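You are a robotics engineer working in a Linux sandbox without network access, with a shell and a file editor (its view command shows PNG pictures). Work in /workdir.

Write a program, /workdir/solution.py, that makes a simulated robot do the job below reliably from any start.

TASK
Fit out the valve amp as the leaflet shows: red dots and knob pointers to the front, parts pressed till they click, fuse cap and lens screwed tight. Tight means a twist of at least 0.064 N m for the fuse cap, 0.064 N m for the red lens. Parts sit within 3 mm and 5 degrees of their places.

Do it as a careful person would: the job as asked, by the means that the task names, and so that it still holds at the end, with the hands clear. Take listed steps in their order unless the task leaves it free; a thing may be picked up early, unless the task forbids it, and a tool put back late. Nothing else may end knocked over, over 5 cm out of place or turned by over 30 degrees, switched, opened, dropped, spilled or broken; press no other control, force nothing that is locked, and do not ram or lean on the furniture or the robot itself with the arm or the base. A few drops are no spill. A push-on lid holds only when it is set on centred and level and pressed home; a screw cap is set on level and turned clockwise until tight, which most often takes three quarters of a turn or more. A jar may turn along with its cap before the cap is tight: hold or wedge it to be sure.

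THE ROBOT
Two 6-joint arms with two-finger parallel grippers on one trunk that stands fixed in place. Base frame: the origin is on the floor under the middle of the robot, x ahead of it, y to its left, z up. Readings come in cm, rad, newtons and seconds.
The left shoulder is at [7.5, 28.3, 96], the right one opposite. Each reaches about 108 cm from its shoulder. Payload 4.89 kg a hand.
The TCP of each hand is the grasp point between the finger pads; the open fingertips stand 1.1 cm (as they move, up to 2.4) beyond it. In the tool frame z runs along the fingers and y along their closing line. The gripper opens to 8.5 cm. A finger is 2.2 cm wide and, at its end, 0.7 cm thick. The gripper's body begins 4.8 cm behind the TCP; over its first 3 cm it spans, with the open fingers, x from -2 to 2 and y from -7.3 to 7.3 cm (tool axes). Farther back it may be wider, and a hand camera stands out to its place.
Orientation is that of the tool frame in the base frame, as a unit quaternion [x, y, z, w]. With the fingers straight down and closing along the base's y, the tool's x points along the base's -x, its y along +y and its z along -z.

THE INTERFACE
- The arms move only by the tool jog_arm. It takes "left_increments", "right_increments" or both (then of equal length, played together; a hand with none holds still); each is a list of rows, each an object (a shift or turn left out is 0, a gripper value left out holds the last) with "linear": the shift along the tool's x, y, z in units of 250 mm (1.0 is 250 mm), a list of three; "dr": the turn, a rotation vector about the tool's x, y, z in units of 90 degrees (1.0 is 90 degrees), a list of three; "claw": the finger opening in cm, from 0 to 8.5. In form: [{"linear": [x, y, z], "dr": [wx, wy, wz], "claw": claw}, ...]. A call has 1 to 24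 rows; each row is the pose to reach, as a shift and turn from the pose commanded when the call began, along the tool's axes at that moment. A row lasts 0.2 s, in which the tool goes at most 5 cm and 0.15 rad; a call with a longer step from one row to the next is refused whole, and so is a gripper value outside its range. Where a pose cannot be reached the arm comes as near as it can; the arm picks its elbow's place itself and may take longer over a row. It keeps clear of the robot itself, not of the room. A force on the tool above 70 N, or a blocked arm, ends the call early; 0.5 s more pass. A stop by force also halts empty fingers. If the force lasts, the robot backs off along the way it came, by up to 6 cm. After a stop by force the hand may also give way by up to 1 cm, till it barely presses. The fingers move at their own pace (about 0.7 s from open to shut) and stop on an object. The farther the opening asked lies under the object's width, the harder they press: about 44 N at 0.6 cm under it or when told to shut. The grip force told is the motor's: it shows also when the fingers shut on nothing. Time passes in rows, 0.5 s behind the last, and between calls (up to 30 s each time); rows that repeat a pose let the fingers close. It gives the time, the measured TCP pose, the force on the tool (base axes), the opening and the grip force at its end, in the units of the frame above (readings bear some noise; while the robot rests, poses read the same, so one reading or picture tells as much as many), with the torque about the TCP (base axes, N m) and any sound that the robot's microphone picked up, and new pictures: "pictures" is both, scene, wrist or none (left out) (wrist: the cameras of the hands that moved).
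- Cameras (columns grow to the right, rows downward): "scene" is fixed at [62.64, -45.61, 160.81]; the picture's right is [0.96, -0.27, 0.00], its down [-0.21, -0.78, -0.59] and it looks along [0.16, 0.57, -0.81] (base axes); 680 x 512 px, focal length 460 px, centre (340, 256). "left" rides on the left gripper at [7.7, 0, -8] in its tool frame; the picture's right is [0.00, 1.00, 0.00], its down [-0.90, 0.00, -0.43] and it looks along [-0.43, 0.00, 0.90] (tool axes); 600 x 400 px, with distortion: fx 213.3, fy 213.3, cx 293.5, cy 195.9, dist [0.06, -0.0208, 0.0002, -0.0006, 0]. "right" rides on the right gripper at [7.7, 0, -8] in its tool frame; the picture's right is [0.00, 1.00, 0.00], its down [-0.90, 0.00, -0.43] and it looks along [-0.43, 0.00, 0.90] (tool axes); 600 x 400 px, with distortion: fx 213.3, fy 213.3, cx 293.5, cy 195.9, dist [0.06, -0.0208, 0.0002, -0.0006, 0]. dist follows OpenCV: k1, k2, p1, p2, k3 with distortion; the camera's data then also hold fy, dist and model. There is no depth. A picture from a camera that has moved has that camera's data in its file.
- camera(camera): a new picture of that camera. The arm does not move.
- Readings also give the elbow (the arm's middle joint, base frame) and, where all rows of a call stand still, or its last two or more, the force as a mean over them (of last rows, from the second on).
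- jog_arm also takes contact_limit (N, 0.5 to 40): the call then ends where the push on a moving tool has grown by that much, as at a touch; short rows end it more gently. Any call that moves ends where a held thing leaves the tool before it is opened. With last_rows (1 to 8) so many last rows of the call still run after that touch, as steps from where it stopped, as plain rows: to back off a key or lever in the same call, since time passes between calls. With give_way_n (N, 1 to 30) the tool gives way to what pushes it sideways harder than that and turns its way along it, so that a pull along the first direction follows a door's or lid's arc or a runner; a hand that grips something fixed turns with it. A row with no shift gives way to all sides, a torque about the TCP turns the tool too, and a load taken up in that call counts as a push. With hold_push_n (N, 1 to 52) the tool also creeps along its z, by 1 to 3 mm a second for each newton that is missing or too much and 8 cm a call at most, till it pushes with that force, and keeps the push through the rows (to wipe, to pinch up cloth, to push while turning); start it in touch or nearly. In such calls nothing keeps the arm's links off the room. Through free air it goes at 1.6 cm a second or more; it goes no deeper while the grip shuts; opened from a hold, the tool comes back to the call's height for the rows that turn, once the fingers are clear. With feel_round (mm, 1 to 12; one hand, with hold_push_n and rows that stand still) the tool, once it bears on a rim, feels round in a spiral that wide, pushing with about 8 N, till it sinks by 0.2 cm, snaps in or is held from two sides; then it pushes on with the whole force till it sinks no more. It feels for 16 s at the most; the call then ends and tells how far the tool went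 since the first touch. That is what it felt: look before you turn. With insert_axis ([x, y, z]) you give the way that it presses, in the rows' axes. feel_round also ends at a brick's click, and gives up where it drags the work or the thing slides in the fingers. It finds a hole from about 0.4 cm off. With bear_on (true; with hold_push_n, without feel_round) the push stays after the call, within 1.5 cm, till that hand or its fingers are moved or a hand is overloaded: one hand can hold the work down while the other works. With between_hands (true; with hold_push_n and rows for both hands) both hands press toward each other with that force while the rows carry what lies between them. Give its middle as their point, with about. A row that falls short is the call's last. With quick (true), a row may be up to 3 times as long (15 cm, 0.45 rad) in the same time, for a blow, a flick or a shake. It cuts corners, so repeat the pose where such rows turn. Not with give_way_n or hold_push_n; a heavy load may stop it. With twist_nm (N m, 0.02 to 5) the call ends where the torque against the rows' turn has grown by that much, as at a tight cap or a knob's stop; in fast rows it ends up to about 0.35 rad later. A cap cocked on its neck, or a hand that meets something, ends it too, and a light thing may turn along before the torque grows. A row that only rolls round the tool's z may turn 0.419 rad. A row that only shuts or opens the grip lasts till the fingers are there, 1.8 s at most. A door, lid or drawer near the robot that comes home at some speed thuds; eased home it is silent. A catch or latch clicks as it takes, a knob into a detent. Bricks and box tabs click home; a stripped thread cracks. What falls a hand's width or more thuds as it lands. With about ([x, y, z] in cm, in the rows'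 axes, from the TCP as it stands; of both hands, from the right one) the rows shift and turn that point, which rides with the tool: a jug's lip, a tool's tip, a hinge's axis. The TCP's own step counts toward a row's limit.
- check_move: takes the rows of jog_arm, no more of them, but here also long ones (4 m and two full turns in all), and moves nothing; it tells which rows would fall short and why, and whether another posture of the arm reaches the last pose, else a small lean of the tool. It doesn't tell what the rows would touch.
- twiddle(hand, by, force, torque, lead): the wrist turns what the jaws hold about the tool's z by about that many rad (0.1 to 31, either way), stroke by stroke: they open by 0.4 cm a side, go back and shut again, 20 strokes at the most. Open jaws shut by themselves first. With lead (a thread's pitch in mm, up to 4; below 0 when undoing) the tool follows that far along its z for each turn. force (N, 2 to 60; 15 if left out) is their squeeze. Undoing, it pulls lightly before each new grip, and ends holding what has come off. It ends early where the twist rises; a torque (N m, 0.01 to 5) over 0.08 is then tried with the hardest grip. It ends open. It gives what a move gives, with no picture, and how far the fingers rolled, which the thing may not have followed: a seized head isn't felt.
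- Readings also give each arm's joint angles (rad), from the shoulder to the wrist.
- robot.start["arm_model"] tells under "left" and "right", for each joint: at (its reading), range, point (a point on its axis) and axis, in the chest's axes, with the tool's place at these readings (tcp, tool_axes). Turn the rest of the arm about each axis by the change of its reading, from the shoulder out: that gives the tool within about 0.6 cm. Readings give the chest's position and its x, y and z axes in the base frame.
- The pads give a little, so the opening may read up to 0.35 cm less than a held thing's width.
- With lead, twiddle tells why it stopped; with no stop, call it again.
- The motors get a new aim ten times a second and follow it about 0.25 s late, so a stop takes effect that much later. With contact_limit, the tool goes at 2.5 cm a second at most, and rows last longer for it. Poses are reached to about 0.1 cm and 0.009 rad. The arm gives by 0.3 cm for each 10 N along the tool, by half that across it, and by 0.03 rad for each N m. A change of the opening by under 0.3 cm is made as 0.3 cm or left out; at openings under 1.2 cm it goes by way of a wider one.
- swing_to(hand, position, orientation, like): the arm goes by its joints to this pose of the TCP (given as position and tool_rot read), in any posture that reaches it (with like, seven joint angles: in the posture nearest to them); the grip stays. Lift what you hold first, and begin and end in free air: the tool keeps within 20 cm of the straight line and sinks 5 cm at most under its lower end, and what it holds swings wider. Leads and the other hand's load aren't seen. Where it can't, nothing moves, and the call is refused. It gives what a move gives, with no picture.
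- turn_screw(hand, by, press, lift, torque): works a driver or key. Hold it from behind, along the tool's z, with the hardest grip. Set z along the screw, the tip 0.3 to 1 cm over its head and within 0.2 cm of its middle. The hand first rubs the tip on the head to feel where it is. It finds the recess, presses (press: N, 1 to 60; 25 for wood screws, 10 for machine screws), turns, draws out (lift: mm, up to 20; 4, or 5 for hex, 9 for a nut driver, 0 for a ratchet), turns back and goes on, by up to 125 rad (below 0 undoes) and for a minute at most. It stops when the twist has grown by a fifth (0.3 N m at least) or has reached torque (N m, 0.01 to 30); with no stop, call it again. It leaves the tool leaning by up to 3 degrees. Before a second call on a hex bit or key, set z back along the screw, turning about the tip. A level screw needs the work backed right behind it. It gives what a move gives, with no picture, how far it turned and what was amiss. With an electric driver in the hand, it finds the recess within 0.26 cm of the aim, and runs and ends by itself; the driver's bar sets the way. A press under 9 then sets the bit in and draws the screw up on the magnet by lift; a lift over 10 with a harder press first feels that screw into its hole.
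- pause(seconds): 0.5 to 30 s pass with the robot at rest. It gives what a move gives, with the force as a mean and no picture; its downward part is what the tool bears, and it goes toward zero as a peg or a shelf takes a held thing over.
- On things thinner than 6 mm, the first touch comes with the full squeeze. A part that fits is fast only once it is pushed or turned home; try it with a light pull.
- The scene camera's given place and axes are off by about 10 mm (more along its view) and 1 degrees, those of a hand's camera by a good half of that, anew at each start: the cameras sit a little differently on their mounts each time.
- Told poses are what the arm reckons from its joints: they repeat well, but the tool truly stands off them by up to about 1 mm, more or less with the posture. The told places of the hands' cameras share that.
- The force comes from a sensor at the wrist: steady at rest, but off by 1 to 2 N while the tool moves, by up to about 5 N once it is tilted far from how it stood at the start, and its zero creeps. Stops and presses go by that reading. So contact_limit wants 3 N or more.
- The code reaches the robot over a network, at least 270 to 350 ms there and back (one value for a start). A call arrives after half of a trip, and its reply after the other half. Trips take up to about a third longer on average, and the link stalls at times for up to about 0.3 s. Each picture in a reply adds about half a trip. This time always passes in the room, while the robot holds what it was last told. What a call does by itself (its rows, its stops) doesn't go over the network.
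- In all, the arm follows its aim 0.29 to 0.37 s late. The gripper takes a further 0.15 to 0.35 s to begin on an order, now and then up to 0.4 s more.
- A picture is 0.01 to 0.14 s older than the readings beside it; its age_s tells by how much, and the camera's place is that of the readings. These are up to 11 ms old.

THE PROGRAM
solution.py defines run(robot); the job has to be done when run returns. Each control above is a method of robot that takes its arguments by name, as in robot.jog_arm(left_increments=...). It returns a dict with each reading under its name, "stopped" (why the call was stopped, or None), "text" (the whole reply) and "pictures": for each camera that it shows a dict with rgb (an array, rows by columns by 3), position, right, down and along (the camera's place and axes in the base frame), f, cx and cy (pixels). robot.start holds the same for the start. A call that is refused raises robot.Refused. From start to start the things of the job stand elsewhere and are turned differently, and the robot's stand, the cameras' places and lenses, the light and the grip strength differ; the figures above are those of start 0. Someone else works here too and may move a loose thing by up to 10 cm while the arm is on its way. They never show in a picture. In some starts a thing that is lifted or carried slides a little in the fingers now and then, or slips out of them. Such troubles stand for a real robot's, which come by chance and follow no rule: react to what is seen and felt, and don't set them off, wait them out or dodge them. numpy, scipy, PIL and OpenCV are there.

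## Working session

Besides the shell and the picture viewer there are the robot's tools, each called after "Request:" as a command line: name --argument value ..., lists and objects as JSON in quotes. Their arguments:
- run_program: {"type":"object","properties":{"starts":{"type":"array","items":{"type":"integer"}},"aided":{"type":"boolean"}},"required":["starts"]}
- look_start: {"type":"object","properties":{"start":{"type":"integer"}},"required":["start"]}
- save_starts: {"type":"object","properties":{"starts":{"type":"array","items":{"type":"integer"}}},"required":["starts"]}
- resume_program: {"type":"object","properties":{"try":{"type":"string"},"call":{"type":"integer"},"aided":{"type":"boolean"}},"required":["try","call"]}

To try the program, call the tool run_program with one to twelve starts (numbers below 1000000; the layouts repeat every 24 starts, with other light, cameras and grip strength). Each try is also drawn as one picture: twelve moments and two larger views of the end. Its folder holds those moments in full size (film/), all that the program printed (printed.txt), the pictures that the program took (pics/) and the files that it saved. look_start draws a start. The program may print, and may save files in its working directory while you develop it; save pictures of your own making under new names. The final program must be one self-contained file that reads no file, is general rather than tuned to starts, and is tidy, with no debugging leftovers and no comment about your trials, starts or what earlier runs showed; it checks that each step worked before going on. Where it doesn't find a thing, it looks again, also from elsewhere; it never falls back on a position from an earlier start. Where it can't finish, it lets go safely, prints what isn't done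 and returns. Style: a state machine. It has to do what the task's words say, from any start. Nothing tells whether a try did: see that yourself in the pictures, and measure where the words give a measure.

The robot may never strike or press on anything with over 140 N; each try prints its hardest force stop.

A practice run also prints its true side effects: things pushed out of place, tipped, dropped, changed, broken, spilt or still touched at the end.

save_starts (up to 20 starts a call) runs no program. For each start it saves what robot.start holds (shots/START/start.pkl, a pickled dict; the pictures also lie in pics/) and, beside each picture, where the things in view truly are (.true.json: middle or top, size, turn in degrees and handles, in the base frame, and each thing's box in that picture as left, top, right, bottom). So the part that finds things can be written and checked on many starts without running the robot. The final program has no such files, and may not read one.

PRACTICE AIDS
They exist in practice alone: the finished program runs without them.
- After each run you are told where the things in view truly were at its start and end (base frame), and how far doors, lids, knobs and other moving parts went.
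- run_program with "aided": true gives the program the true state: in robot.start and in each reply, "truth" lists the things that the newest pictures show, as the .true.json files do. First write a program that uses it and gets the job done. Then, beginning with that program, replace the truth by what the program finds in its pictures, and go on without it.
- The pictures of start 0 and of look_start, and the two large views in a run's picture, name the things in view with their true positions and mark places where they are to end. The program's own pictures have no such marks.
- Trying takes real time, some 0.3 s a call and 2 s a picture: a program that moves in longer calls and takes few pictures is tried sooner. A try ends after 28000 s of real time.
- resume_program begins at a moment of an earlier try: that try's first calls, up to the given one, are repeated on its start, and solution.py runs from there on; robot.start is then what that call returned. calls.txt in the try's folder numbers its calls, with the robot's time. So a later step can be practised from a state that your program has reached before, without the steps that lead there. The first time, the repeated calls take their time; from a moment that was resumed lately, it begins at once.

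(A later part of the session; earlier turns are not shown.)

```bash
cd /workdir && cat src/f_planning.py
```

```text
# ---------------------------------------------------------------- planning grasps

BACK_OFF, SET_DOWN_COST = 5.0, 3.0


@dataclass
class Plan:
    """One move of a part: `grasp` is the tool's pose in the part's frame, `target` where the part goes,
    and `width` what the fingers are to close on."""
    cost: float
    hand: str = None
    grasp: np.ndarray = None
    target: Part = None
    width: float = None


@lru_cache(None)
def turns_of(kind):
    """The angles about its axis at which a part can be gripped: the cage and a knob only by their flats."""
    return np.arange(0, 360, 180) if kind is CAGE else np.arange(15, 360, 30) if kind is KNOB else np.arange(0, 360, 15)


def contact_of(kind, grips, offset=0):
    """How much of the part's length is between the pads at each grip; none where it is in the gripper's way."""
    tip, axis = fingertip(kind.width), vectors(offset, 0, np.linspace(*kind.body, 60))
    x, _, z = np.moveaxis((axis - origin(grips)[:, None]) @ grips[:, :3, :3], -1, 0)
    touching = (np.abs(x) < 1.05) & (z < tip - 0.1) & (z > tip - 3.6)
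    room = clearance(place_balls(grips, gripper_balls(kind.width + 0.8)), [kind.solid])
    return touching.mean(1) * np.ptp(kind.body) * (room > 0.3)


def pad_grips(kind):
    """Grips that have a good length of the part between the pads."""
    tilts = [0, 180] + [sign * tilt for sign in (-1, 1) for tilt in (15, 30, 38, 45, 53, 60, 75, 90, 105, 120, 135)]
    heights = np.linspace(kind.body[0] + 0.25, kind.body[1] - 0.25, int(np.clip(np.ptp(kind.body) / 0.6, 3, 7)))
    offsets = np.linspace(-6, 6, 7) if kind is CAGE else [0]
    tilt, height, bite, offset = grid(tilts, heights, (0.25, 0.6, 1.0, 1.4), offsets)
    grips = shift(offset, 0, height) @ turn("y", tilt) @ POINTING_DOWN @ shift(z=bite - fingertip(kind.width))
    contact = contact_of(kind, grips, offset[:, None])
    good = contact > min(1.0, 0.5 * np.ptp(kind.body))
    cost = np.maximum(2.4 - contact, 0) + 0.12 * np.abs(offset) + 0.15 / bite
    return grips[good], tilt[good], cost[good]


def corner_grips(kind):
    """Last resorts for a tiny part that has fallen over: the fingers' corners reach just past its axis."""
    tilt, height = grid([sign * tilt for sign in (-1, 1) for tilt in (38, 45, 90, 120, 127)],
                        np.linspace(-0.6, kind.body[1] - 0.4, 8))
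    side, corner = np.sign(tilt), np.where(np.abs(tilt) > 90, -1.1, 1.1)
    grips = (shift((0.04 - 0.85 * kind.radius) * side, 0, height) @ turn("y", tilt) @ POINTING_DOWN
             @ shift(corner * side, 0, -fingertip(kind.width)))
    contact = contact_of(kind, grips)
    good = contact > 0.45 * kind.radius
    return grips[good], tilt[good], 7 - contact[good]


@lru_cache(None)
def grips_of(kind):
    """The ways to pinch a part across its axis: tool poses by grip and turn, and each grip's tilt and cost."""
    grips, tilt, cost = map(np.concatenate, zip(pad_grips(kind), *[corner_grips(kind)] * (kind in TINY)))
    return turn("z", turns_of(kind)) @ grips[:, None], tilt, cost


class Planner:
    """Chooses hands, grasps and, where a part can't go to its seat in one move, places to set it down."""

    def __init__(self, bench):
        self.bench, self.hands, self.boldness = bench, list(SIDE), 0.0

    def strain(self, hand, gap, tools, rise, solids, least=0.08):
        """How awkward it is to come to, and go from, each of these tool poses; infinite where it can't be done."""
        if len(tools) > 1 and tools.size > 16 * 1500:
            size = max(len(tools) * 16 * 1200 // tools.size, 1)
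            return in_batches(lambda some: self.strain(hand, gap, some, rise, solids, least), tools, size)
        cost = np.full(tools.shape[:-2], np.inf)
        lean = angle(axis_of(tools, "z"), -UP)
        these = np.flatnonzero(lean < 63)
        tools = tools.reshape(-1, 4, 4)[these]
        postures, slack = posture_for(hand, np.array([tools, tools @ shift(z=-BACK_OFF), shift(z=rise) @ tools]))
        slack, balls = slack.min(0), gripper_balls(gap)
        good = np.flatnonzero(slack > 0.7)
        close = clearance(place_balls(tools[good], balls), solids, 1) - least
        good, close = good[close > 0], close[close > 0]
        ways = [shift(z=up) @ tools[good] for up in np.arange(0.8, rise, 1.6)]
        ways += [tools[good] @ shift(z=-back) for back in (1.5, 3.2, BACK_OFF)]
        room = clearance(place_balls(np.array(ways), balls), solids, 1).min(0)
        room = np.minimum(room, clearance(arm_at(hand, postures[0, good])[1], solids, 2) - 1) - least
        cost.flat[these[good]] = np.where(room > 0, (lean.flat[these[good]] / 30) ** 2 + 1.5 / slack[good]
                                          + 0.15 / (close + 0.08) + 0.3 / (np.abs(room) + 0.08), np.inf)
        return cost

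    def strains(self, part, but, wanted=None):
        """The strain by hand, grip and turn for a part that rests, or is to rest, like this."""
        grasps, _, base = grips_of(part.kind)
        solids, rise = self.bench.obstacles(but), self.bench.rise(part, but)
        costs = np.full((len(self.hands),) + grasps.shape[:2], np.inf)
        for i, hand in enumerate(self.hands):
            these = np.s_[:] if wanted is None else wanted[i]
            costs[i, these] = self.strain(hand, part.kind.width + 0.6, part.pose @ grasps[these], rise, solids)
        return costs + base[:, None] / 2 + self.boldness * RANDOM.uniform(size=costs.shape)

    def at_seat(self, seat, but):
        """Strains at the seat, for grips that can press or screw and that show the hand's camera the mark."""
        kind, tilt = seat.kind, grips_of(seat.kind)[1]
        steep = np.abs(tilt) <= (0 if kind in SCREWED else 45)
        costs = self.strains(seat, but, [steep] * len(self.hands)) + (tilt[:, None] / 30) ** 2
        if kind.mark:
            away = np.abs(wrap(turns_of(kind)))
            costs += np.where(away <= (15 if kind is KNOB else 30), (away / 20) ** 2, np.inf) + (tilt[:, None] < 0)
        return costs

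    def move(self, part, source, target, there, same_turn=False):
        """The cheapest move to the target; the part is turned about its axis as suits the arm, unless `same_turn`."""
        kind = part.kind
        costs = source + (there if same_turn else there.min(2, keepdims=True))
        hand, grip, start = np.unravel_index(costs.argmin(), costs.shape)
        turned = turns_of(kind)[start if same_turn else there[hand, grip].argmin()] - turns_of(kind)[start]
        target = replace(target, pose=target.pose @ turn("z", turned))
        return Plan(costs.min(), self.hands[hand], grips_of(kind)[0][grip, start], target, kind.width)

    def plan(self, part, seat):
        """The first move of the cheapest way to bring the part to its seat."""
        kind = part.kind
        source, onward = self.strains(part, part), self.at_seat(seat, part)
        best = self.move(part, source, seat, onward, True) if part.marked else (
            Plan(np.inf) if kind.mark else self.move(part, source, seat, onward))
        onward, facing = onward.min(2), kind.mark and part.stance in (UPRIGHT, IN_HOLE)
        for moves, stance in enumerate((UPRIGHT,) if kind is CAGE else (UPRIGHT, LYING, LYING), 1):
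            if best.cost < (moves + 1) * SET_DOWN_COST or np.isinf(source.min()):
                break
            wanted = np.isfinite(source.min(2)) | np.isfinite(onward) | (stance == UPRIGHT)
            nearer = onward
            for stand in self.bench.stands(kind, stance, part):
                there = self.strains(stand, part, wanted)
                there += (there.min(2) + onward).min() + SET_DOWN_COST + stand_cost(stand)
                nearer = np.minimum(nearer, there.min(2))
                option = self.move(part, source, stand, there, facing and stance == UPRIGHT)
                turned = facing and angle(axis_of(stand.pose, "x"), axis_of(part.pose, "x")) > 40
                elsewhere = stand.stance != part.stance or length(stand.middle - part.middle) > 1
                if option.cost < best.cost and (turned or elsewhere):
                    best = option
            onward = nearer
        return best

    def rescue(self, part):
        """A move that frees a part from a tight place, by a grip with little room or from end to end."""
        kind, solids, rise = part.kind, self.bench.obstacles(part), self.bench.rise(part, part)

        def across(rows):
            height, bite = np.mean(kind.body) + rows[:, 1] * np.ptp(kind.body) / 2, 0.65 + 0.35 * rows[:, 3]
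            return (turn("z", 180 * rows[:, 0]) @ shift(z=height) @ turn("y", 150 * rows[:, 2]) @ POINTING_DOWN
                    @ shift(z=bite - fingertip(kind.width)))

        def endwise(rows):
            return (shift(z=kind.height / 2) @ turn("z", 180 * rows[:, 0]) @ turn("x", 90)
                    @ turn("z", 180 * (rows[:, 2] > 0)) @ turn("y", 90)
                    @ shift(0.25 * kind.radius * rows[:, 1], 0, 0.5 + 0.4 * rows[:, 3] - fingertip(kind.height)))

        best, flat_ended = Plan(np.inf), kind.body == (0, kind.height)
        ways = [(across, kind.width)] + [(endwise, kind.height)] * flat_ended
        for hand, (grasps, width) in product(self.hands, ways):
            def merit(rows):
                rows = np.clip(rows, -1, 1)
                return 0.5 * rows[:, 3] - self.strain(hand, width + 0.5, part.pose @ grasps(rows), rise, solids, -0.15)

            rows = RANDOM.uniform(-1, 1, (60000, 4))
            rows, merits = climb(merit, rows[np.argsort(-merit(rows))[:6]], 0.05)
            if -merits.max() < best.cost:
                grasp = grasps(np.clip(rows, -1, 1))[merits.argmax()]
                plan = self.put_aside(hand, Part(kind, inverse(grasp)), width, part)
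                best = min(best, replace(plan, cost=plan.cost / 2 - merits.max()), key=lambda plan: plan.cost)
        return best

    def put_aside(self, hand, held, width, but=None, rather=UPRIGHT):
        """The easiest place to set down a part as the hand holds it, if possible in the stance `rather`."""
        kind, grasp, solids, best = held.kind, inverse(held.pose), self.bench.obstacles(but), Plan(np.inf)
        for stance in (UPRIGHT,) if kind is CAGE else (UPRIGHT, LYING):
            for stand in self.bench.stands(kind, stance, but):
                if but and length(stand.middle - but.middle) < 2:
                    continue
                poses = stand.pose @ turn("z", np.arange(0, 360, 180 if kind is CAGE else 10))
                costs = self.strain(hand, width + 0.6, poses @ grasp, self.bench.rise(stand, but), solids)
                costs += (stance != rather) * 2 * SET_DOWN_COST + stand_cost(stand) + self.boldness * RANDOM.uniform()
                if costs.min() < best.cost:
                    best = Plan(costs.min(), hand, grasp, replace(stand, pose=poses[costs.argmin()]), width)
        return best

    def free_rolls(self, hand, tool, gap):
        """How far, back and forth, the tool can roll where it is."""
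        rolls = np.arange(-102, 103, 3)
        tools = tool @ turn("z", rolls)
        room = clearance(place_balls(shift(z=0.2) @ tools, gripper_balls(gap)), self.bench.obstacles())
        blocked = rolls[(posture_for(hand, tools)[1] < 0.7) | (room < 0.35)]
        first, last = blocked[blocked < 0].max(initial=-99) + 3, blocked[blocked > 0].min(initial=99) - 3
        spare = max(last - first - 100, 0) / (last - first + 1e-9)
        return first * (1 - spare), last * (1 - spare)

    def opening(self, width, tool, but=None):
        """How far to open the fingers around a part: they stay as far from other things as from it."""
        solids, way_in = self.bench.obstacles(but), tool @ shift(z=-np.array([0, 0.7, 1.5, 3]))
        tightest = np.minimum(clearance(place_balls(way_in, gripper_balls(width + 0.55)), solids) - 0.03, 0.3)
        for margin in (0.9, 0.7, 0.55, 0.42):
            balls = gripper_balls(width + 2 * margin)
            if (clearance(place_balls(shift(z=margin) @ tool, balls), solids) > 0.7 * margin
                    and (clearance(place_balls(way_in, balls), solids) > tightest).all()):
                return width + 2 * margin
        return width + 0.55


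def stand_cost(stand):
    """A part that is stood up on the amp could fall off it, and one at the tray's front could fall off the table."""
    if stand.kind is CAGE or stand.stance != UPRIGHT:
        return 0
    return 5 * (level_at(stand.spot) > FOAM + 1) + 0.3 * max(stand.kind.height - 9 - stand.spot[0], 0)
```

```bash
cd /workdir && cat src/b_models.py
```

```text
# ---------------------------------------------------------------- the amp and its tray

PLATE_HEIGHT = 79.7
TABLE, TRAY, FOAM = -5.7, -5.2, -4.0
RED_DOTS = np.array([(-4.18, y, 0.03) for y in (12.2, 6.6, 1.0, -5.8, -12.2)]
                    + [(3.62, y, 0.03) for y in (11.6, 5.8, 0)])
PLATE, FRONT_STRIP = box((-10, 10), (-16, 16), (TRAY, 0)), box((-10, -4.8), (-16, 16), (TRAY, 0))
TRANSFORMER = box((2.9, 9.5), (-14.6, -6.9), (0, 6.4))
BIG_FOAM, SMALL_FOAM = box((-2.7, 9.5), (19.5, 37.5), (TRAY, FOAM)), box((-10.3, -5.7), (20.5, 36.5), (TRAY, -4.3))
FUSE_BLOCK = box((-9.75, -7.25), (-22.25, -19.75), (TRAY, -3.9))
AMP_SOLIDS = [
    PLATE, TRANSFORMER, BIG_FOAM, SMALL_FOAM, FUSE_BLOCK,
    *[cylinder(5.8, y, 1.5, (0, 1.0)) for y in (11.6, 5.8, 0)],
    *[cylinder(-2, y, 1.5, (0, 1.0)) for y in (-5.8, -12.2)],
    *[cylinder(-2, y, 1.25, (0, 1.55)) for y in (12.2, 6.6, 1.0)],
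    *[cylinder(-7.6, y, 0.3, (0, 1.4)) for y in (12.5, 7.5, 2.5, -2.5)],
    cylinder(-7.6, -7.6, 0.5, (0, 0.9)), cylinder(-7.6, -13, 0.95, (0, 1.2)), cylinder(-7.6, -13, 0.58, (0, 1.85)),
]
TRAY_SOLIDS = [
    box((-30, 60), (-80, 80), (TABLE - 6, TABLE)), box((-12.6, 12.6), (-39.5, 39.5), (TABLE, TRAY)),
    *[box((12.2 * s, 12.7 * s), (-39.5, 39.5), (TABLE, -4.4)) for s in (-1, 1)],
    *[box((-12.6, 12.6), (39.1 * s, 39.6 * s), (TABLE, -4.4)) for s in (-1, 1)],
    *[box((8.4 * s, 10.8 * s), (14.4 * t, 16.8 * t), (TRAY, -4.0)) for s in (-1, 1) for t in (-1, 1)],
]
WALL = box((-200, 200), (59, 99), (-100, 100))
CLUTTER_ZONE = box((-25, 25), (-50, 56), (TABLE, 5.5))
FALLEN_CAGE_ZONE = box((-25, 25), (-50, 56), (TABLE, 12))
LEAFLET_ZONE = box((0, 10), (-26, 28), (0, 31)).moved(shift(13, 0, TABLE) @ turn("y", 30))


# ---------------------------------------------------------------- the parts

class Look:
    """Samples of how a round part looks, in a frame on its axis whose x points at the camera.

    A sample is a point, a vector and two normals; it shows if either normal faces the camera. For
    an edge the vector is its stretch of that edge, for a patch of colour its normal times its area.
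    A dome's samples are offsets from its middle, in a frame that is tipped up towards the camera."""

    def __init__(self):
        self.rows, self.glossy = [], False

    def add(self, points, vector, normal, other, paint, dome=np.nan):
        for row in zip(*np.broadcast_arrays(points, vector, normal, other)):
            self.rows.append((np.array(row), paint, dome, self.glossy))
        return self

    def wall(self, z, radius, paint=None, weight=1):
        """A cylinder's or cone's wall from z[0] to z[1]; `weight` is that of its two edges."""
        count = int(np.clip(round((z[1] - z[0]) / 0.7), 1, 6))
        share = (np.arange(count) + 0.5) / count
        low, high = np.broadcast_to(radius, 2)
        heights, radii, step = z[0] + share * (z[1] - z[0]), low + share * (high - low), (z[1] - z[0]) / count
        for side in (-1, 1) if weight else ():
            stretch = weight * np.array([0, side * (high - low) / count, step])
            self.add(vectors(0, side * radii, heights), stretch, UP, -UP, "edge")
        for out in outward([-42, 0, 42]) if paint else ():
            self.add(radii[:, None] * out + heights[:, None] * UP, 0.8 * out * step * low, out, out, paint)
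        return self

    def stops(self, z, radius):
        """Where the wall's edges would run on past its ends, if they belonged to something longer."""
        step = min(0.25 * (z[1] - z[0]), 1.0)
        beyond = step * np.array([0.9, 1.9])
        heights, across = grid(np.r_[z[0] - beyond, z[1] + beyond], (-radius, radius))
        return self.add(vectors(0, across, heights), step * UP, UP, -UP, "no edge")

    def ring(self, z, radius, face=0, front=True, weight=1):
        """A circular edge; its far half shows only across an end face, whose normal is `face` along z."""
        count = 12 if radius > 1 else 8
        out = outward((np.arange(count) + 0.5) * 360 / count)
        out = out if face else out[out[:, 0] > 0]
        return self.add(radius * out + z * UP, np.cross(UP, out) * weight * radius * 6.28 / count,
                        out if front else face * UP, face * UP if face else out, "edge")

    def end(self, z, radius, face, paint, area=None):
        """A patch of colour on an end face, sampled at this radius."""
        return self.add(radius * outward([45, 135, 225, 315]) + z * UP, face * UP * (area or 2 * radius ** 2),
                        face * UP, face * UP, paint)

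    def dome(self, z, radius, paint):
        x, y, _ = outward(np.arange(-75, 76, 30)).T
        self.add(radius * vectors(0, y, x), 0.52 * radius * vectors(0, x, -y), [1, 0, 0], [1, 0, 0], "edge", z)
        inside = 0.45 * radius * vectors(0, [-1, 0, 1], [0.3, 1, 0.3])
        return self.add(inside, [0.5 * radius ** 2, 0, 0], [1, 0, 0], [1, 0, 0], paint, z)

    def block(self, half, middle):
        """The twelve edges of a box."""
        axes = np.eye(3)
        for i, first, second in product(range(3), (-1, 1), (-1, 1)):
            one, two = first * axes[(i + 1) % 3], second * axes[(i + 2) % 3]
            count = int(np.clip(half[i], 0, 6))
            for share in (np.arange(count) + 0.5) / max(count, 1) * 2 - 1:
                self.add([middle + half * (one + two + share * axes[i])], 2 * half * axes[i] / count, one, two, "edge")
        return self

    def patch(self, points, normal, area, paint):
        return self.add(points, area * np.asarray(normal), normal, normal, paint)

    def gloss(self, z, radius):
        """The streak of light along a lying part's bare metal wall, midway between the camera and the zenith."""
        self.glossy = True
        return self.patch(vectors(radius, 0, np.linspace(*z, 5)), [1, 0, 0], 3, "shine")

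    def smooth(self, z, radius):
        """A wall that has no edges across it."""
        degrees, heights = grid((-35, 0, 35), np.linspace(*z, 7))
        out = outward(degrees)
        return self.add(radius * out + heights[:, None] * UP, 0.6 * np.cross(UP, out), out, out, "no edge")

    @cached_property
    def table(self):
        samples, paints, domes, glossy = zip(*self.rows)
        return np.array(samples, np.float32), np.array(paints), np.array(domes, np.float32), np.array(glossy)


def outward(degrees):
    return vectors(np.cos(np.radians(degrees)), np.sin(np.radians(degrees)), 0)


@dataclass(eq=False)
class Kind:
    """A kind of part. It may be gripped between the heights in `body`. `mark` holds radii and heights
    on its dot or pointer, `bore` the height and radius of a dark hole that tells its ends apart. It has
    found the way into its seat once it is less than `lead_in` over it. `gain` makes up for faint glass.
    In the fingers, its mark's direction may be misjudged by up to `haze` degrees."""
    name: str
    height: float
    radius: float
    body: tuple
    look: Look
    seats: list
    mark: list = None
    holes: list = ()
    bore: tuple = None
    half_length: float = None
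    lead_in: float = 0.55
    gain: float = 1.0
    haze: float = 0.0

    @property
    def width(self):
        return 2 * self.radius

    @property
    def flat_topped(self):
        return self.body[1] == self.height

    @cached_property
    def solid(self):
        if self.half_length:
            return box((-self.half_length, self.half_length), (-self.radius, self.radius), (0, self.height))
        return cylinder(0, 0, self.radius, (0, self.height))

    @cached_property
    def balls(self):
        if self.half_length:
            x, y, z = grid(np.linspace(-8.3, 8.3, 9), (-2.4, 2.4), np.linspace(0.2, 9.8, 4))
            return np.r_[vectors(x, y, z, 0.2), vectors([-9.1, 9.1], 0, 0.55, 0.55)]
        small = min(0.45, self.radius)
        rims = [(*(self.radius - small) * out[:2], z, small) for out in outward(np.arange(0, 360, 60))
                for z in (self.body[0] + small, self.height - small)]
        core = min(self.radius, self.height / 2)
        return np.array(rims + [(0, 0, small, small)]
                        + [(0, 0, z, core) for z in np.linspace(core, self.height - core, int(self.height / 1.5) + 1)])

    def samples(self, poses, eye, stride=1):
        """Points, vectors, visibility and paints of its look at these poses, seen from `eye`."""
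        table, paints, domes, glossy = (column[::stride] for column in self.look.table)
        frames = poses if self.half_length else aimed(origin(poses), axis_of(poses, "z"), eye - origin(poses))
        frames = frames.astype(np.float32)
        seen_from = place(inverse(frames), eye[None]).astype(np.float32)
        local = np.repeat(table[None], len(poses), 0)
        round_ = ~np.isnan(domes)
        if round_.any():
            middle = np.float32(domes[round_][0] * UP)
            tip = turn("y", angle(seen_from[:, 0] - middle, UP) - 90)[:, None, :3, :3]
            local[:, round_] = local[:, round_] @ np.swapaxes(tip, -1, -2)
            local[:, round_, 0] += middle
        if glossy.any():
            to_lamp = turn("z", heading(frames[:, 2, :2]) / 2)[:, None, :3, :3]
            local[:, glossy] = local[:, glossy] @ np.swapaxes(to_lamp, -1, -2)
        way = seen_from - local[:, :, 0]
        facing = (dot(way, local[:, :, 2]) > 0) | (dot(way, local[:, :, 3]) > 0)
        facing &= ~glossy | (np.abs(frames[:, 2, 2:3]) < 0.7)
        axes = np.swapaxes(frames[:, :3, :3], -1, -2)
        return local[:, :, 0] @ axes + origin(frames)[:, None], local[:, :, 1] @ axes, facing, paints


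def dot_at(radius, height):
    return [(radius, height + off) for off in (-0.12, 0, 0.12)]


def octal_valve(base, glass):
    look = Look().wall((1.05, 2.8), 1.58, base, weight=2).ring(1.05, 1.58, -1, weight=1.5).ring(2.8, 1.58, weight=1.5)
    look.wall((0.1, 1.0), 0.95).wall((3.9, 6.9), 0.9, "glass", weight=1.3)
    for (z0, r0), (z1, r1) in zip(glass, glass[1:]):
        look.wall((z0, z1), (r0, r1), weight=0.7)
    return look.dome(*glass[-1], "glass")


def cage_look():
    look = Look().block(np.array([8.45, 2.55, 5]), 5 * UP)
    for s in (-1, 1):
        for normal in ([1, 0, 0], [-1, 0, 0]):
            look.patch(vectors(8.4 * s, *grid((-2.1, 2.1), (0.5, 3.5, 6.5, 9.5))), normal, 2, "black")
        look.patch(vectors(np.linspace(-8, 8, 6), 2.55 * s, [[0.35], [9.65]]).reshape(-1, 3), [0, s, 0], 2, "black")
    return look


def leaflet_look():
    x, z = grid(np.linspace(-20.4, 20.4, 7), np.linspace(0.5, 29, 5))
    margin = (np.abs(x) > 20) | (z < 1)
    look = Look().block(np.array([21, 0.05, 14.85]), 14.85 * UP)
    return look.patch(vectors(x, 0, z)[margin], [0, 1, 0], 5, "paper")


LEAFLET = Kind("leaflet", 29.7, 0.3, None, leaflet_look(), [], half_length=21)
CAGE = Kind("cage", 10.0, 2.6, (7.2, 10), cage_look(), [(5.8, 5.8, 0)], half_length=8.5)
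POWER_VALVE = Kind("power valve", 9.0, 1.45, (1.05, 7.9), octal_valve("base", [(2.9, 1.45), (7.55, 1.45)]),
                   [(5.8, 11.6, 0.1), (5.8, 5.8, 0.1)], dot_at(1.58, 1.85), [(7, 35, -5.0), (7, 28.5, -5.0)],
                   gain=1.15)
RECTIFIER = Kind("rectifier", 9.0, 1.78, (1.05, 7.9),
                 octal_valve("brown", [(2.9, 1.4), (5.2, 1.8), (7.0, 1.3), (7.75, 1.25)]),
                 [(5.8, 0, 0.1)], dot_at(1.58, 1.85), [(7, 22, -5.0)], gain=1.15, haze=2.2)
CAPACITOR = Kind("capacitor", 7.0, 1.6, (1.05, 7.0),
                 Look().wall((1.05, 2.8), 1.55, "black").wall((2.8, 7.0), 1.55, "can").ring(1.08, 1.55, -1)
                 .ring(2.8, 1.55).ring(6.97, 1.51, 1).end(7.0, 0.9, 1, "metal").end(1.05, 1.25, -1, "black", 1)
                 .stops((1.05, 7.0), 1.55),
                 [(-2, -5.8, 0.1), (-2, -12.2, 0.1)], dot_at(1.56, 1.85), [(0, 25, -5.0), (0, 31.8, -5.0)],
                 lead_in=0.74)
SMALL_VALVE = Kind("small valve", 5.5, 1.05, (0.75, 4.3),
                   Look().wall((0, 0.5), 0.55, weight=3).wall((0, 0.5), 0.2)
                   .patch(vectors(0.3, [-0.4, 0, 0.4], 0.3), [1, 0, 0], 0.7, "metal")
                   .wall((0.8, 4.4), 1.03).wall((4.4, 5.05), (1.03, 0.72)).wall((5.05, 5.5), (0.22, 0.05), weight=2)
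                   .wall((0.9, 4.8), 0.8, "glass", weight=0).ring(0.72, 1.0, -1)
                   .ring(1.7, 0.85).ring(3.7, 0.85).ring(4.25, 0.95).ring(5.05, 0.7, 1)
                   .end(5.0, 0.4, 1, "glass").stops((0.5, 4.5), 1.05),
                   [(-2, y, 0.15) for y in (12.2, 6.6, 1.0)], dot_at(1.01, 2.8),
                   [(-8, y, -4.9) for y in (22.5, 28.5, 34.5)], gain=1.4)
SHIELD = Kind("shield", 5.8, 1.45, (0, 5.8),
              Look().wall((0, 5.8), 1.39, "metal").ring(0, 1.39, -1).ring(5.77, 1.36, 1)
              .ring(5.77, 0.56, 1, front=False, weight=4).ring(0, 1.28, -1, front=False, weight=2.5)
              .end(5.8, 1.0, 1, "metal", 1.2).end(5.8, 0.25, 1, "dark", 5).end(0, 0.8, -1, "dark", 5)
              .stops((0, 5.8), 1.39).smooth((0.7, 5.1), 1.39).gloss((1.3, 4.5), 1.39),
              [(-2, y, 0.2) for y in (12.2, 6.6, 1.0)], bore=(5.8, 0.58), lead_in=0.95)
KNOB = Kind("knob", 1.7, 1.0, (0.3, 1.7),
            Look().wall((0.25, 1.7), (0.98, 0.9), "cream").ring(0.1, 1.18, -1).ring(1.7, 0.9, 1)
            .end(1.7, 0.55, 1, "cream").end(0, 0.8, -1, "cream", 0.8),
            [(-7.6, y, 0.25) for y in (12.5, 7.5, 2.5, -2.5)],
            [(0.45, 1.7), (0.7, 1.7), (0.94, 1.35), (0.96, 1.0), (0.98, 0.65)], haze=1.4)
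FUSE = Kind("fuse", 3.2, 0.3, (0, 3.2),
            Look().wall((0, 0.65), 0.3, "metal").wall((0.65, 2.55), 0.3).wall((2.55, 3.2), 0.3, "metal")
            .ring(0, 0.3, -1).ring(0.65, 0.3).ring(2.55, 0.3).ring(3.2, 0.3, 1).end(3.2, 0.1, 1, "metal", 0.07)
            .stops((0, 3.2), 0.3),
            [(-7.6, -13, 0)], holes=[(-8.5, -21, TRAY)], gain=1.2)
FUSE_CAP = Kind("fuse cap", 2.3, 0.94, (0, 2.3),
                Look().wall((0, 2.3), 0.93, "black").ring(0, 0.93, -1).ring(2.3, 0.93, 1)
                .ring(0, 0.6, -1, front=False).end(2.3, 0.55, 1, "black").end(0, 0.55, -1, "black")
                .stops((0, 2.3), 0.93),
                [(-7.6, -13, 1.35)], bore=(0, 0.6), lead_in=0.4)
LENS = Kind("lens", 1.55, 0.9, (0, 1.0),
            Look().wall((0, 0.9), 0.88, "metal").ring(0, 0.88, -1).ring(0.9, 0.88, 1).ring(0.95, 0.7)
            .dome(0.87, 0.68, "red").end(1.3, 0.25, 1, "red", 0.4),
            [(-7.6, -7.6, 0.3)], lead_in=0.52)

ORDER = (POWER_VALVE, RECTIFIER, CAGE, CAPACITOR, SMALL_VALVE, SHIELD, KNOB, FUSE, FUSE_CAP, LENS)
PLAINEST_FIRST = (CAGE, RECTIFIER, POWER_VALVE, CAPACITOR, KNOB, FUSE_CAP, LENS, SHIELD, SMALL_VALVE, FUSE)
SCREWED, FEATURELESS, TINY = (FUSE_CAP, LENS), (SHIELD, FUSE, FUSE_CAP), (KNOB, FUSE, FUSE_CAP, LENS)

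EDGES = ("edge", "no edge")

# The means and spreads of each paint's lightness, redness and yellowness (see View.tones).
METAL = ((0.0, 0.02, 0.04), (0.4, 0.045, 0.055))
BLUE = ((-0.55, -0.47, -0.54), (0.35, 0.2, 0.13))
PAINTS = {
    "metal": [METAL], "can": [METAL, BLUE, ((-0.4, 0.15, 0.2), (0.35, 0.1, 0.14))],
    "shine": [((0.45, 0.01, 0.02), (0.22, 0.04, 0.045))],
    "dark": [((-0.95, 0.02, 0.05), (0.4, 0.08, 0.09))],
    "black": [((-1.3, 0.02, 0.01), (0.45, 0.06, 0.06))],
    "base": [((-1.25, 0.5, -0.08), (0.3, 0.18, 0.06)), ((-1.05, 0.07, 0.11), (0.35, 0.07, 0.09))],
    "brown": [((-1.1, 0.72, 0.1), (0.3, 0.1, 0.07)), ((-0.7, 0.46, 0.37), (0.4, 0.1, 0.12))],
    "glass": [((-0.45, 0.08, 0.06), (0.35, 0.09, 0.06))],
    "cream": [((0.05, 0.05, 0.16), (0.45, 0.025, 0.035)), ((0.55, 0.02, 0.07), (0.15, 0.03, 0.05))],
    "red": [((-0.6, 1.05, 0.07), (0.35, 0.3, 0.09))],
    "paper": [((0.35, 0.04, 0.06), (0.35, 0.05, 0.06))],
}
```

```bash
cd /workdir && cat dev/hooks.py dev/x_screw.py dev/brief.sh build.sh dev/sub.py; ls runs | tail -20
```

```text
# ======== dev hooks
import resource,pickle,time,traceback,builtins
LOG=open('log.txt','w'); CUR={}; SHOTS=[]; np.set_printoptions(precision=2,suppress=True,linewidth=200)
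def log(*a): builtins.print('%4.0f'%CUR['f'].rig.readings['time'] if CUR else '',*a,file=LOG,flush=True)
def print(*a):
    log('##',*a)
    CUR['np']=CUR.get('np',0)+('fitted' not in str(a))
    if 'fitted' not in str(a) and CUR['np']<7: builtins.print('%.0f'%CUR['f'].rig.readings['time'],str(a[0])[:90])
NAMES={'power valve':'black power valve','rectifier':'brown rectifier valve','capacitor':'can capacitor','small valve':'small valve','shield':'valve shield','knob':'cream knob','fuse':'mains fuse','fuse cap':'fuse cap','lens':'red lens','cage':'valve guard'}
def terr(p):
    T=[t for t in CUR.get('truth') or [] if t['name']==NAMES[p.kind.name]]
    if not T: return ''
    t=min(T,key=lambda t:length(p.middle-t['centre'])); s='ERR%s tilt%s'%(p.middle-t['centre'],t['tilt'])
    return s+(' yaw%.1f'%wrap(heading(axis_of(p.pose,'x'))-t['yaw']+90) if p.kind.mark and t['tilt']<20 else '')
def desc(p): return '%s %s m%.2f %s'%(p.kind.name,p.spot.round(1) if p.spot is not None else 'seat',p.merit,terr(p))
def patch(cls,name,after):
    f=getattr(cls,name)
    def g(self,*a,**k):
        r=f(self,*a,**k); after(self,r,*a,**k); return r
    g.__name__=name; setattr(cls,name,g)
def _call(rig,r,control,**k):
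    if r.get('truth'): CUR['truth']=r['truth']
    h=k.get('camera') or ('left' if 'left_increments' in k else 'right')
    if control=='camera':
        pic=dict(r['pictures'][h]); pic['rgb']=cv2.imencode('.jpg',pic['rgb'],[1,93])[1]; f=CUR['f']
        SHOTS.append(dict(name=h,picture=pic,truth=r.get('truth'),tools={x:rig.tool(x) for x in SIDE},gaps={x:rig.gap(x) for x in SIDE},time=rig.readings['time'],state=CUR.get('state'),amp=f.bench.amp,
            held=rig.held.get(h) and (rig.held[h].kind.name,rig.held[h].pose),part=f.part and (f.part.kind.name,f.part.pose,f.part.spot),
            loose=[(p.kind.name,p.pose,p.spot) for p in f.bench.loose],fitted=[(p.kind.name,p.pose) for p in f.bench.fitted]))
    elif r['stopped'] or r.get('heard') not in (None,'snap') or 'hold_push_n' in k:
        f=CUR['f']; o={x:y for x,y in k.items() if 'incr' not in x and x!='insert_axis'}
        log('   call',*o.values(),'F',rig.force(h),'M%.3f'%r[h+'_moment'][2],'gap',r[h+'_finger_gap'],'over%.2f'%f.height_over_target() if rig.held[h] else '',r.get('heard') or '',str(r['stopped']).split(': ')[-1][:28],*[l[-22:] for l in r['text'].split('\n') if 'first touch' in l])
patch(Rig,'call',_call)
patch(Fitter,'examine',lambda f,r,h,p:log('  exam',h[0],len(r),desc(p)))
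patch(Fitter,'read_mark',lambda f,r,h,p,v:log('  mark',len(v),terr(p)))
_fm=find_mark
def find_mark(*a):
    r=_fm(*a); CUR['mark']=r; return r
patch(Fitter,'follow_mark',lambda f,r,v:log('  held mark',np.array(CUR.get('mark',0)),terr(f.held)))
patch(Fitter,'follow_slip',lambda f,r,v:(f.plan.target.spot is None and f.held.kind.mark) or log('  held',terr(f.held)))
patch(Fitter,'felt_at',lambda f,r,h:log('  FELT',h,terr(f.held)))
patch(Rig,'twist',lambda g,r,h:CUR.setdefault('tw',[]).append('%.3f'%r))
patch(Fitter,'tighten',lambda f,r:log('  tighten',*CUR.pop('tw'),r.__name__,'turned%.0f'%f.strokes.turned,terr(f.held)))
patch(Fitter,'start_thread',lambda f,r:log('  rolls',f.strokes.first,f.strokes.last))
patch(Strokes,'follow',lambda s,r,a,T,F:log('   stroke %.0f'%s.turned,F,(origin(T)-origin(s.centre)).round(2)))
patch(Fitter,'take_stock',lambda f,r:log('  stock',*['%s%.0f'%(p.kind.name[:3],100*p.merit) for p in f.bench.loose],*[desc(p) for p in f.bench.loose if p.stance not in (IN_HOLE,UPRIGHT)][:0]))
patch(Fitter,'survey',lambda f,r:log('  amp',origin(f.bench.amp),heading(axis_of(f.bench.amp,'x')).round(2),f.planner.hands,bool(f.bench.leaflet)))
def _plan(f,r):
    if r==f.pick: P=f.plan; log('  plan %.1f'%P.cost,P.hand,'tilt%.0f lean%.0f'%(angle(axis_of(P.grasp,'z'),-UP),angle(axis_of(f.part.pose@P.grasp,'z'),-UP)),'tip%.1f'%place(P.grasp,[(0,0,fingertip(P.width))])[0,2],'w',P.width,'->',P.target.spot)
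patch(Fitter,'inspect',_plan)
patch(Rig,'nudge',lambda g,r,h,w:CUR.setdefault('n',[]).append('%.0f@%.2f'%(g.force(h)[2] if abs(w[2])>.09 else length(g.force(h)[:2]),CUR['f'].height_over_target() if g.held[h] else g.tool(h)[2,3])))
patch(Rig,'press',lambda g,r,h,*a:log('   press',*CUR.pop('n',[]),'click' if g.clicked else ''))
patch(Rig,'is_hemmed_in',lambda g,r,h,*a:log('   hemmed',*CUR.pop('n',[]),r))
for n in 'find_amp survey look_around take_stock choose inspect pick lift carry line_up enter set_down press_home press_on_top screw release recover'.split():
    def mk(n,f):
        def g(self): CUR['state']=n; return f(self)
        g.__name__=n; return g
    setattr(Fitter,n,mk(n,getattr(Fitter,n)))
def run(robot):
    f=CUR['f']=Fitter(robot); globals().get('setup',lambda f:0)(f)
    try: f.run()
    except Exception: builtins.print(traceback.format_exc()[-700:]); log(traceback.format_exc())
    builtins.print('END notes',CUR.get('np',0),'fitted',len(f.bench.fitted),'t',f.rig.readings['time'],'cpu%.0f'%time.process_time(),'MB',resource.getrusage(0).ru_maxrss//1024)
    pickle.dump(dict(data=SHOTS,amp=f.bench.amp,errors={h:c.error for h,c in f.rig.cameras.items()},greys={h:c.grey for h,c in f.rig.cameras.items()},leaflet=f.bench.leaflet and (f.bench.leaflet.pose,f.bench.leaflet.half)),open('shots.pkl','wb'))
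def setup(f): f.jobs=f.jobs[-3:]
#!/bin/sh
# brief.sh run from to
awk -v a=${2:-0} -v b=${3:-99999} '$1>=a && $1<=b' /workdir/runs/$1/log.txt | grep -v "stroke\|tighten\|stock\|  amp \|rolls\| mark \|  held \|call 0.06" | sed 's/the force on the tool change//; s/  */ /g; s/ERR/E/; s/\[ /[/g' | cut -c1-${W:-105}
#!/bin/sh
# ./build.sh -> final file; ./build.sh dev [extra.py] -> with logging hooks
cd /workdir; cat src/[a-z]*.py > solution.py
[ "$1" = dev ] && cat dev/hooks.py $2 >> solution.py
python -c "import solution" && wc -l solution.py
def sub(f,a,b,n=1):
    s=open(f).read(); assert s.count(a)>=1,(f,a); assert n==0 or s.count(a)==n,(f,a,s.count(a)); open(f,'w').write(s.replace(a,b))
A,B,C,D,E,F,G=['/workdir/src/'+x+'.py' for x in('a_geometry','b_models','c_vision','d_bench','e_motion','f_planning','g_fitter')]
H='/workdir/dev/hooks.py'
030_start154
030_start156
030_start157
030_start160
031_start145
031_start155
031_start158
031_start159
031_start162
031_start163
031_start164
031_start165
032_start155
032_start161
032_start166
032_start167
032_start168
032_start170
032_start171
032_start179
```

```bash
cd /workdir && grep -n "fuse cap fitted" runs/032_start171/log.txt; awk '/fuse cap fitted/{f=1} f' runs/032_start171/log.txt | cut -c1-150 | head -80; grep -n "def fingertip" -A6 src/a_geometry.py; grep -n "def gripper_balls" -A22 src/a_geometry.py
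```

```text
175:1699 ## fuse cap fitted
1699 ## fuse cap fitted
1709   exam r 2 lens [ -3.4 -30.6   0.    0.    0.1   0. ] m0.40 
1709   plan 3.5 right tilt0 lean0 tip0.1 w 1.8 -> None
1739   held 
1746    call 4.5 F [-0.1  0.2  0.1] M0.050 gap 1.76 over0.58  the force on the tool change
1752    press 7@0.57 11@0.56 0@0.56 
1760    hemmed 0@0.76 7@0.85 9@0.76 5@0.76 True
1760   FELT 0.26 
1760   rolls -39.0 6.0
1761    stroke 6 [-0.9 -0.4  4.5] [-0.01  0.   -0.01]
1771    stroke 51 [-2.1 -2.5 -3.2] [ 0.03 -0.03 -0.22]
1780    stroke 96 [ 1.  -3.4  1.9] [ 0.07 -0.01  0.16]
1788    stroke 141 [0.1 0.1 0.1] [-0.03  0.02 -0.05]
1798    stroke 186 [ 0.1  0.1 -2.1] [-0.01 -0.01 -0.03]
1807    stroke 231 [ 0.  -0.2  0.2] [0.01 0.01 0.02]
1818    stroke 276 [-0.1  0.  -2.4] [ 0.01  0.   -0.09]
1826    stroke 321 [-0.3 -0.6  2.8] [ 0.01 -0.01  0.02]
1835    stroke 366 [ 0.  -0.5  2.7] [-0.03  0.02  0.04]
1843    stroke 412 [-0.3 -0.6  2.7] [ 0.04 -0.    0.04]
1852    stroke 457 [-0.4 -0.7  2.7] [0.   0.02 0.05]
1861    stroke 502 [-0.1 -0.7  2.9] [-0.03  0.01  0.04]
1869    stroke 547 [0.5 0.1 0. ] [ 0.05 -0.01  0.03]
1878    stroke 591 [1.4 4.  0.1] [-0.07  0.01 -0.05]
1887    stroke 636 [-1.8  2.6 -0.2] [-0.05 -0.05  0.05]
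1896    stroke 680 [-0.4 -4.3  0.3] [ 0.06 -0.04 -0.04]
1905    stroke 725 [ 0.  -5.8  2.1] [0.07 0.03 0.07]
1915    stroke 770 [ 2.4 -1.5  0.2] [-0.01  0.08 -0.09]
1924    stroke 815 [0.5 4.4 0. ] [-0.02  0.01  0.  ]
1933    stroke 859 [-1.6  4.8 -0.2] [-0.08 -0.03  0.02]
1941    stroke 904 [-2.1  1.1  2. ] [ 0.03 -0.07  0.01]
1950    stroke 949 [-0.4 -0.8  0.2] [ 0.01 -0.01  0.01]
1960    stroke 994 [ 2.4 -2.   0. ] [0.01 0.02 0.01]
1968    stroke 1039 [ 0.4 -0.3 -0.2] [0.02 0.01 0.02]
1978    call 0.06 F [0.6 0.3 0.4] M0.030 gap 1.76 over0.29  the torque grew by the amoun
1978    stroke 1078 [0.6 0.3 0.4] [-0.01  0.02  0.03]
1985    call F [ 0.1 -0.4  1.6] M0.040 gap 1.04 over0.75  the held thing left the tool
1985 ## screw: the lens has slipped
1987 ## the lens is no longer where it was
2023   exam r 2 lens [ -7.6  -7.6 233.4   3.    0.2  -0.8] m0.31 
2023   stock len31
2042   exam l 2 lens [ -7.6  -7.6 215.4   3.    0.2   1. ] m0.28 
2042   plan 3.4 left tilt0 lean1 tip0.1 w 1.8 -> None
2059    call F [-0.6 -0.2  0.5] M0.020 gap 0.91 over5.42  the held thing left the tool
2059 ## carry: the left arm did not get through: stopped in row 4 (left hand): the held thing left the tool; the commanded pose is now the measured on
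2061 ## the lens is no longer where it was
2094   exam r 2 lens [-8.  -7.3 76.2  0.   0.1  1.9] m0.32 
2094   stock len32
2104   exam r 2 lens [ -8.   -7.3 108.2   0.    0.1  -0.6] m0.31 
2104   plan 3.7 right tilt0 lean1 tip-0.1 w 1.8 -> None
2124    call F [ 0.  -0.9 -0.5] M0.050 gap 0.96 over5.47  the held thing left the tool
2124 ## carry: the right arm did not get through: stopped in row 4 (right hand): the held thing left the tool; the commanded pose is now the measured 
2125 ## the lens is no longer where it was
2156   exam r 2 lens [ -8.1  -7.2 298.8   0.    0.1  -3.4] m0.30 
2156   stock len30
2168   exam r 2 lens [ -8.1  -7.2 309.2   0.    0.1  -4.7] m0.30 
2168   plan 3.4 right tilt0 lean5 tip0.1 w 1.8 -> None
2186    call F [-0.3 -0.8 -0.4] M0.070 gap 0.96 over5.56  the held thing left the tool
2186 ## carry: the right arm did not get through: stopped in row 4 (right hand): the held thing left the tool; the commanded pose is now the measured 
2188 ## the lens is no longer where it was
2214   exam r 2 lens [ -8.2  -7.3 125.3   0.    0.    3.8] m0.29 
2214   stock len29
2225   exam r 2 lens [-8.3 -7.2 98.9  0.   0.   4.6] m0.31 
2225   plan 3.5 right tilt0 lean5 tip0.1 w 1.8 -> None
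2248    call F [ 0.  -0.9 -0.2] M0.040 gap 0.29 over2.66  the held thing left the tool
2248 ## lift: the lens has slipped
2250 ## the lens is no longer where it was
2281   exam r 2 lens [ -8.3  -7.2 161.2   0.    0.2   5.6] m0.29 
2281   stock len29
2293   exam r 2 lens [ -8.2  -7.3 102.4   0.   -0.    2.7] m0.29 
2293   plan 3.6 left tilt0 lean3 tip0.1 w 1.8 -> None
2318    call F [-0.9 -0.4  1.4] M0.050 gap 0.32 over4.72  the held thing left the tool
2318 ## carry: the left arm did not get through: stopped in row 2 (left hand): the held thing left the tool; the commanded pose is now the measured on
2320 ## the lens is no longer where it was
2354   exam r 2 lens [ -8.2  -7.3 112.8   0.    0.1   2.5] m0.26 
2354   stock len26
2366   exam r 2 lens [-8.3 -7.3 98.1  0.   0.1  5. ] m0.33 
2366   plan 3.5 left tilt0 lean5 tip0.1 w 1.8 -> None
2390    call F [-1.2  0.4  1. ] M0.060 gap 0.99 over2.85  the held thing left the tool
2390 ## lift: the lens has slipped
2392 ## the lens is no longer where it was
244:def fingertip(gap):
245-    """How far the fingertips stand beyond the TCP at this opening."""
246-    return 2.4 + 5.7 * (np.sqrt(1 - ((gap / 2 - 0.586) / 5.7) ** 2) - 0.9947)
247-
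248-
249-@lru_cache(None)
250-def gripper_balls(gap):
250:def gripper_balls(gap):
251-    """Balls that cover the gripper and its camera, in the tool's frame."""
252-    y, z = gap / 2, fingertip(gap)
253-    finger = [(x, y + 0.35, z - 0.35, 0.35) for x in (-0.75, 0, 0.75)]
254-    finger += [(x, y + out, z - back, 0.1) for x in (-1, 1) for out, back in ((0.1, 0.1), (0.6, 0.1), (1.25, 0.9))]
255-    finger += [(x, y + 0.68, z - back, 0.68) for x in (-0.5, 0.5) for back in (1.2, 2.1, 3, 3.9)]
256-    finger += [(x, y + out, z - 5.1, 0.75) for x in (-0.65, 0.65) for out in (0.95, 1.8, 2.6)]
257-    for t in (0.3, 0.6, 0.9):
258-        finger += [(x, (1 - t) * (y + 0.95) + t * 1.3, (1 - t) * (z - 5.1) - t * 8.3, 0.8) for x in (-1.2, 1.2)]
259-        finger += [(0, (1 - t) * (y + 2.6) + t * 6, (1 - t) * (z - 5.1) - t * (8.5 - 0.26 * gap), 1.1)]
260-    body = [(0, y, -6.8, 2) for y in (-1, 1)] + [(0, y, -9, 2.7) for y in (-2, 2)]
261-    body += [(0, 0, -z, 4.1) for z in (12.8, 16, 19.5)] + [(-3.8, y, -10.3, 2.1) for y in (-0.7, 0.7)]
262-    body += [(8.2, 0, -9.3, 2), (5.5, 0, -11, 1.2)]
263-    return np.array(finger + [(x, -y, z, r) for x, y, z, r in finger] + body)
264-
265-
266-def gripper_solids(gap):
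267-    """What a hand's camera sees of its own gripper, in the tool's frame."""
268-    y, z = gap / 2, fingertip(gap)
269-    solids = [box((-2.1, 2.1), (-3, 3), (-10, -4.7))]
270-    for s in (-1, 1):
271-        solids += [box((-1.2, 1.2), (s * (y - 0.05), s * (y + 1.45)), (z - 4.4, z + 0.1)),
272-                   box((-1.5, 1.5), (s * y, s * (y + 3.4)), (z - 5.7, z - 4.2)),
```

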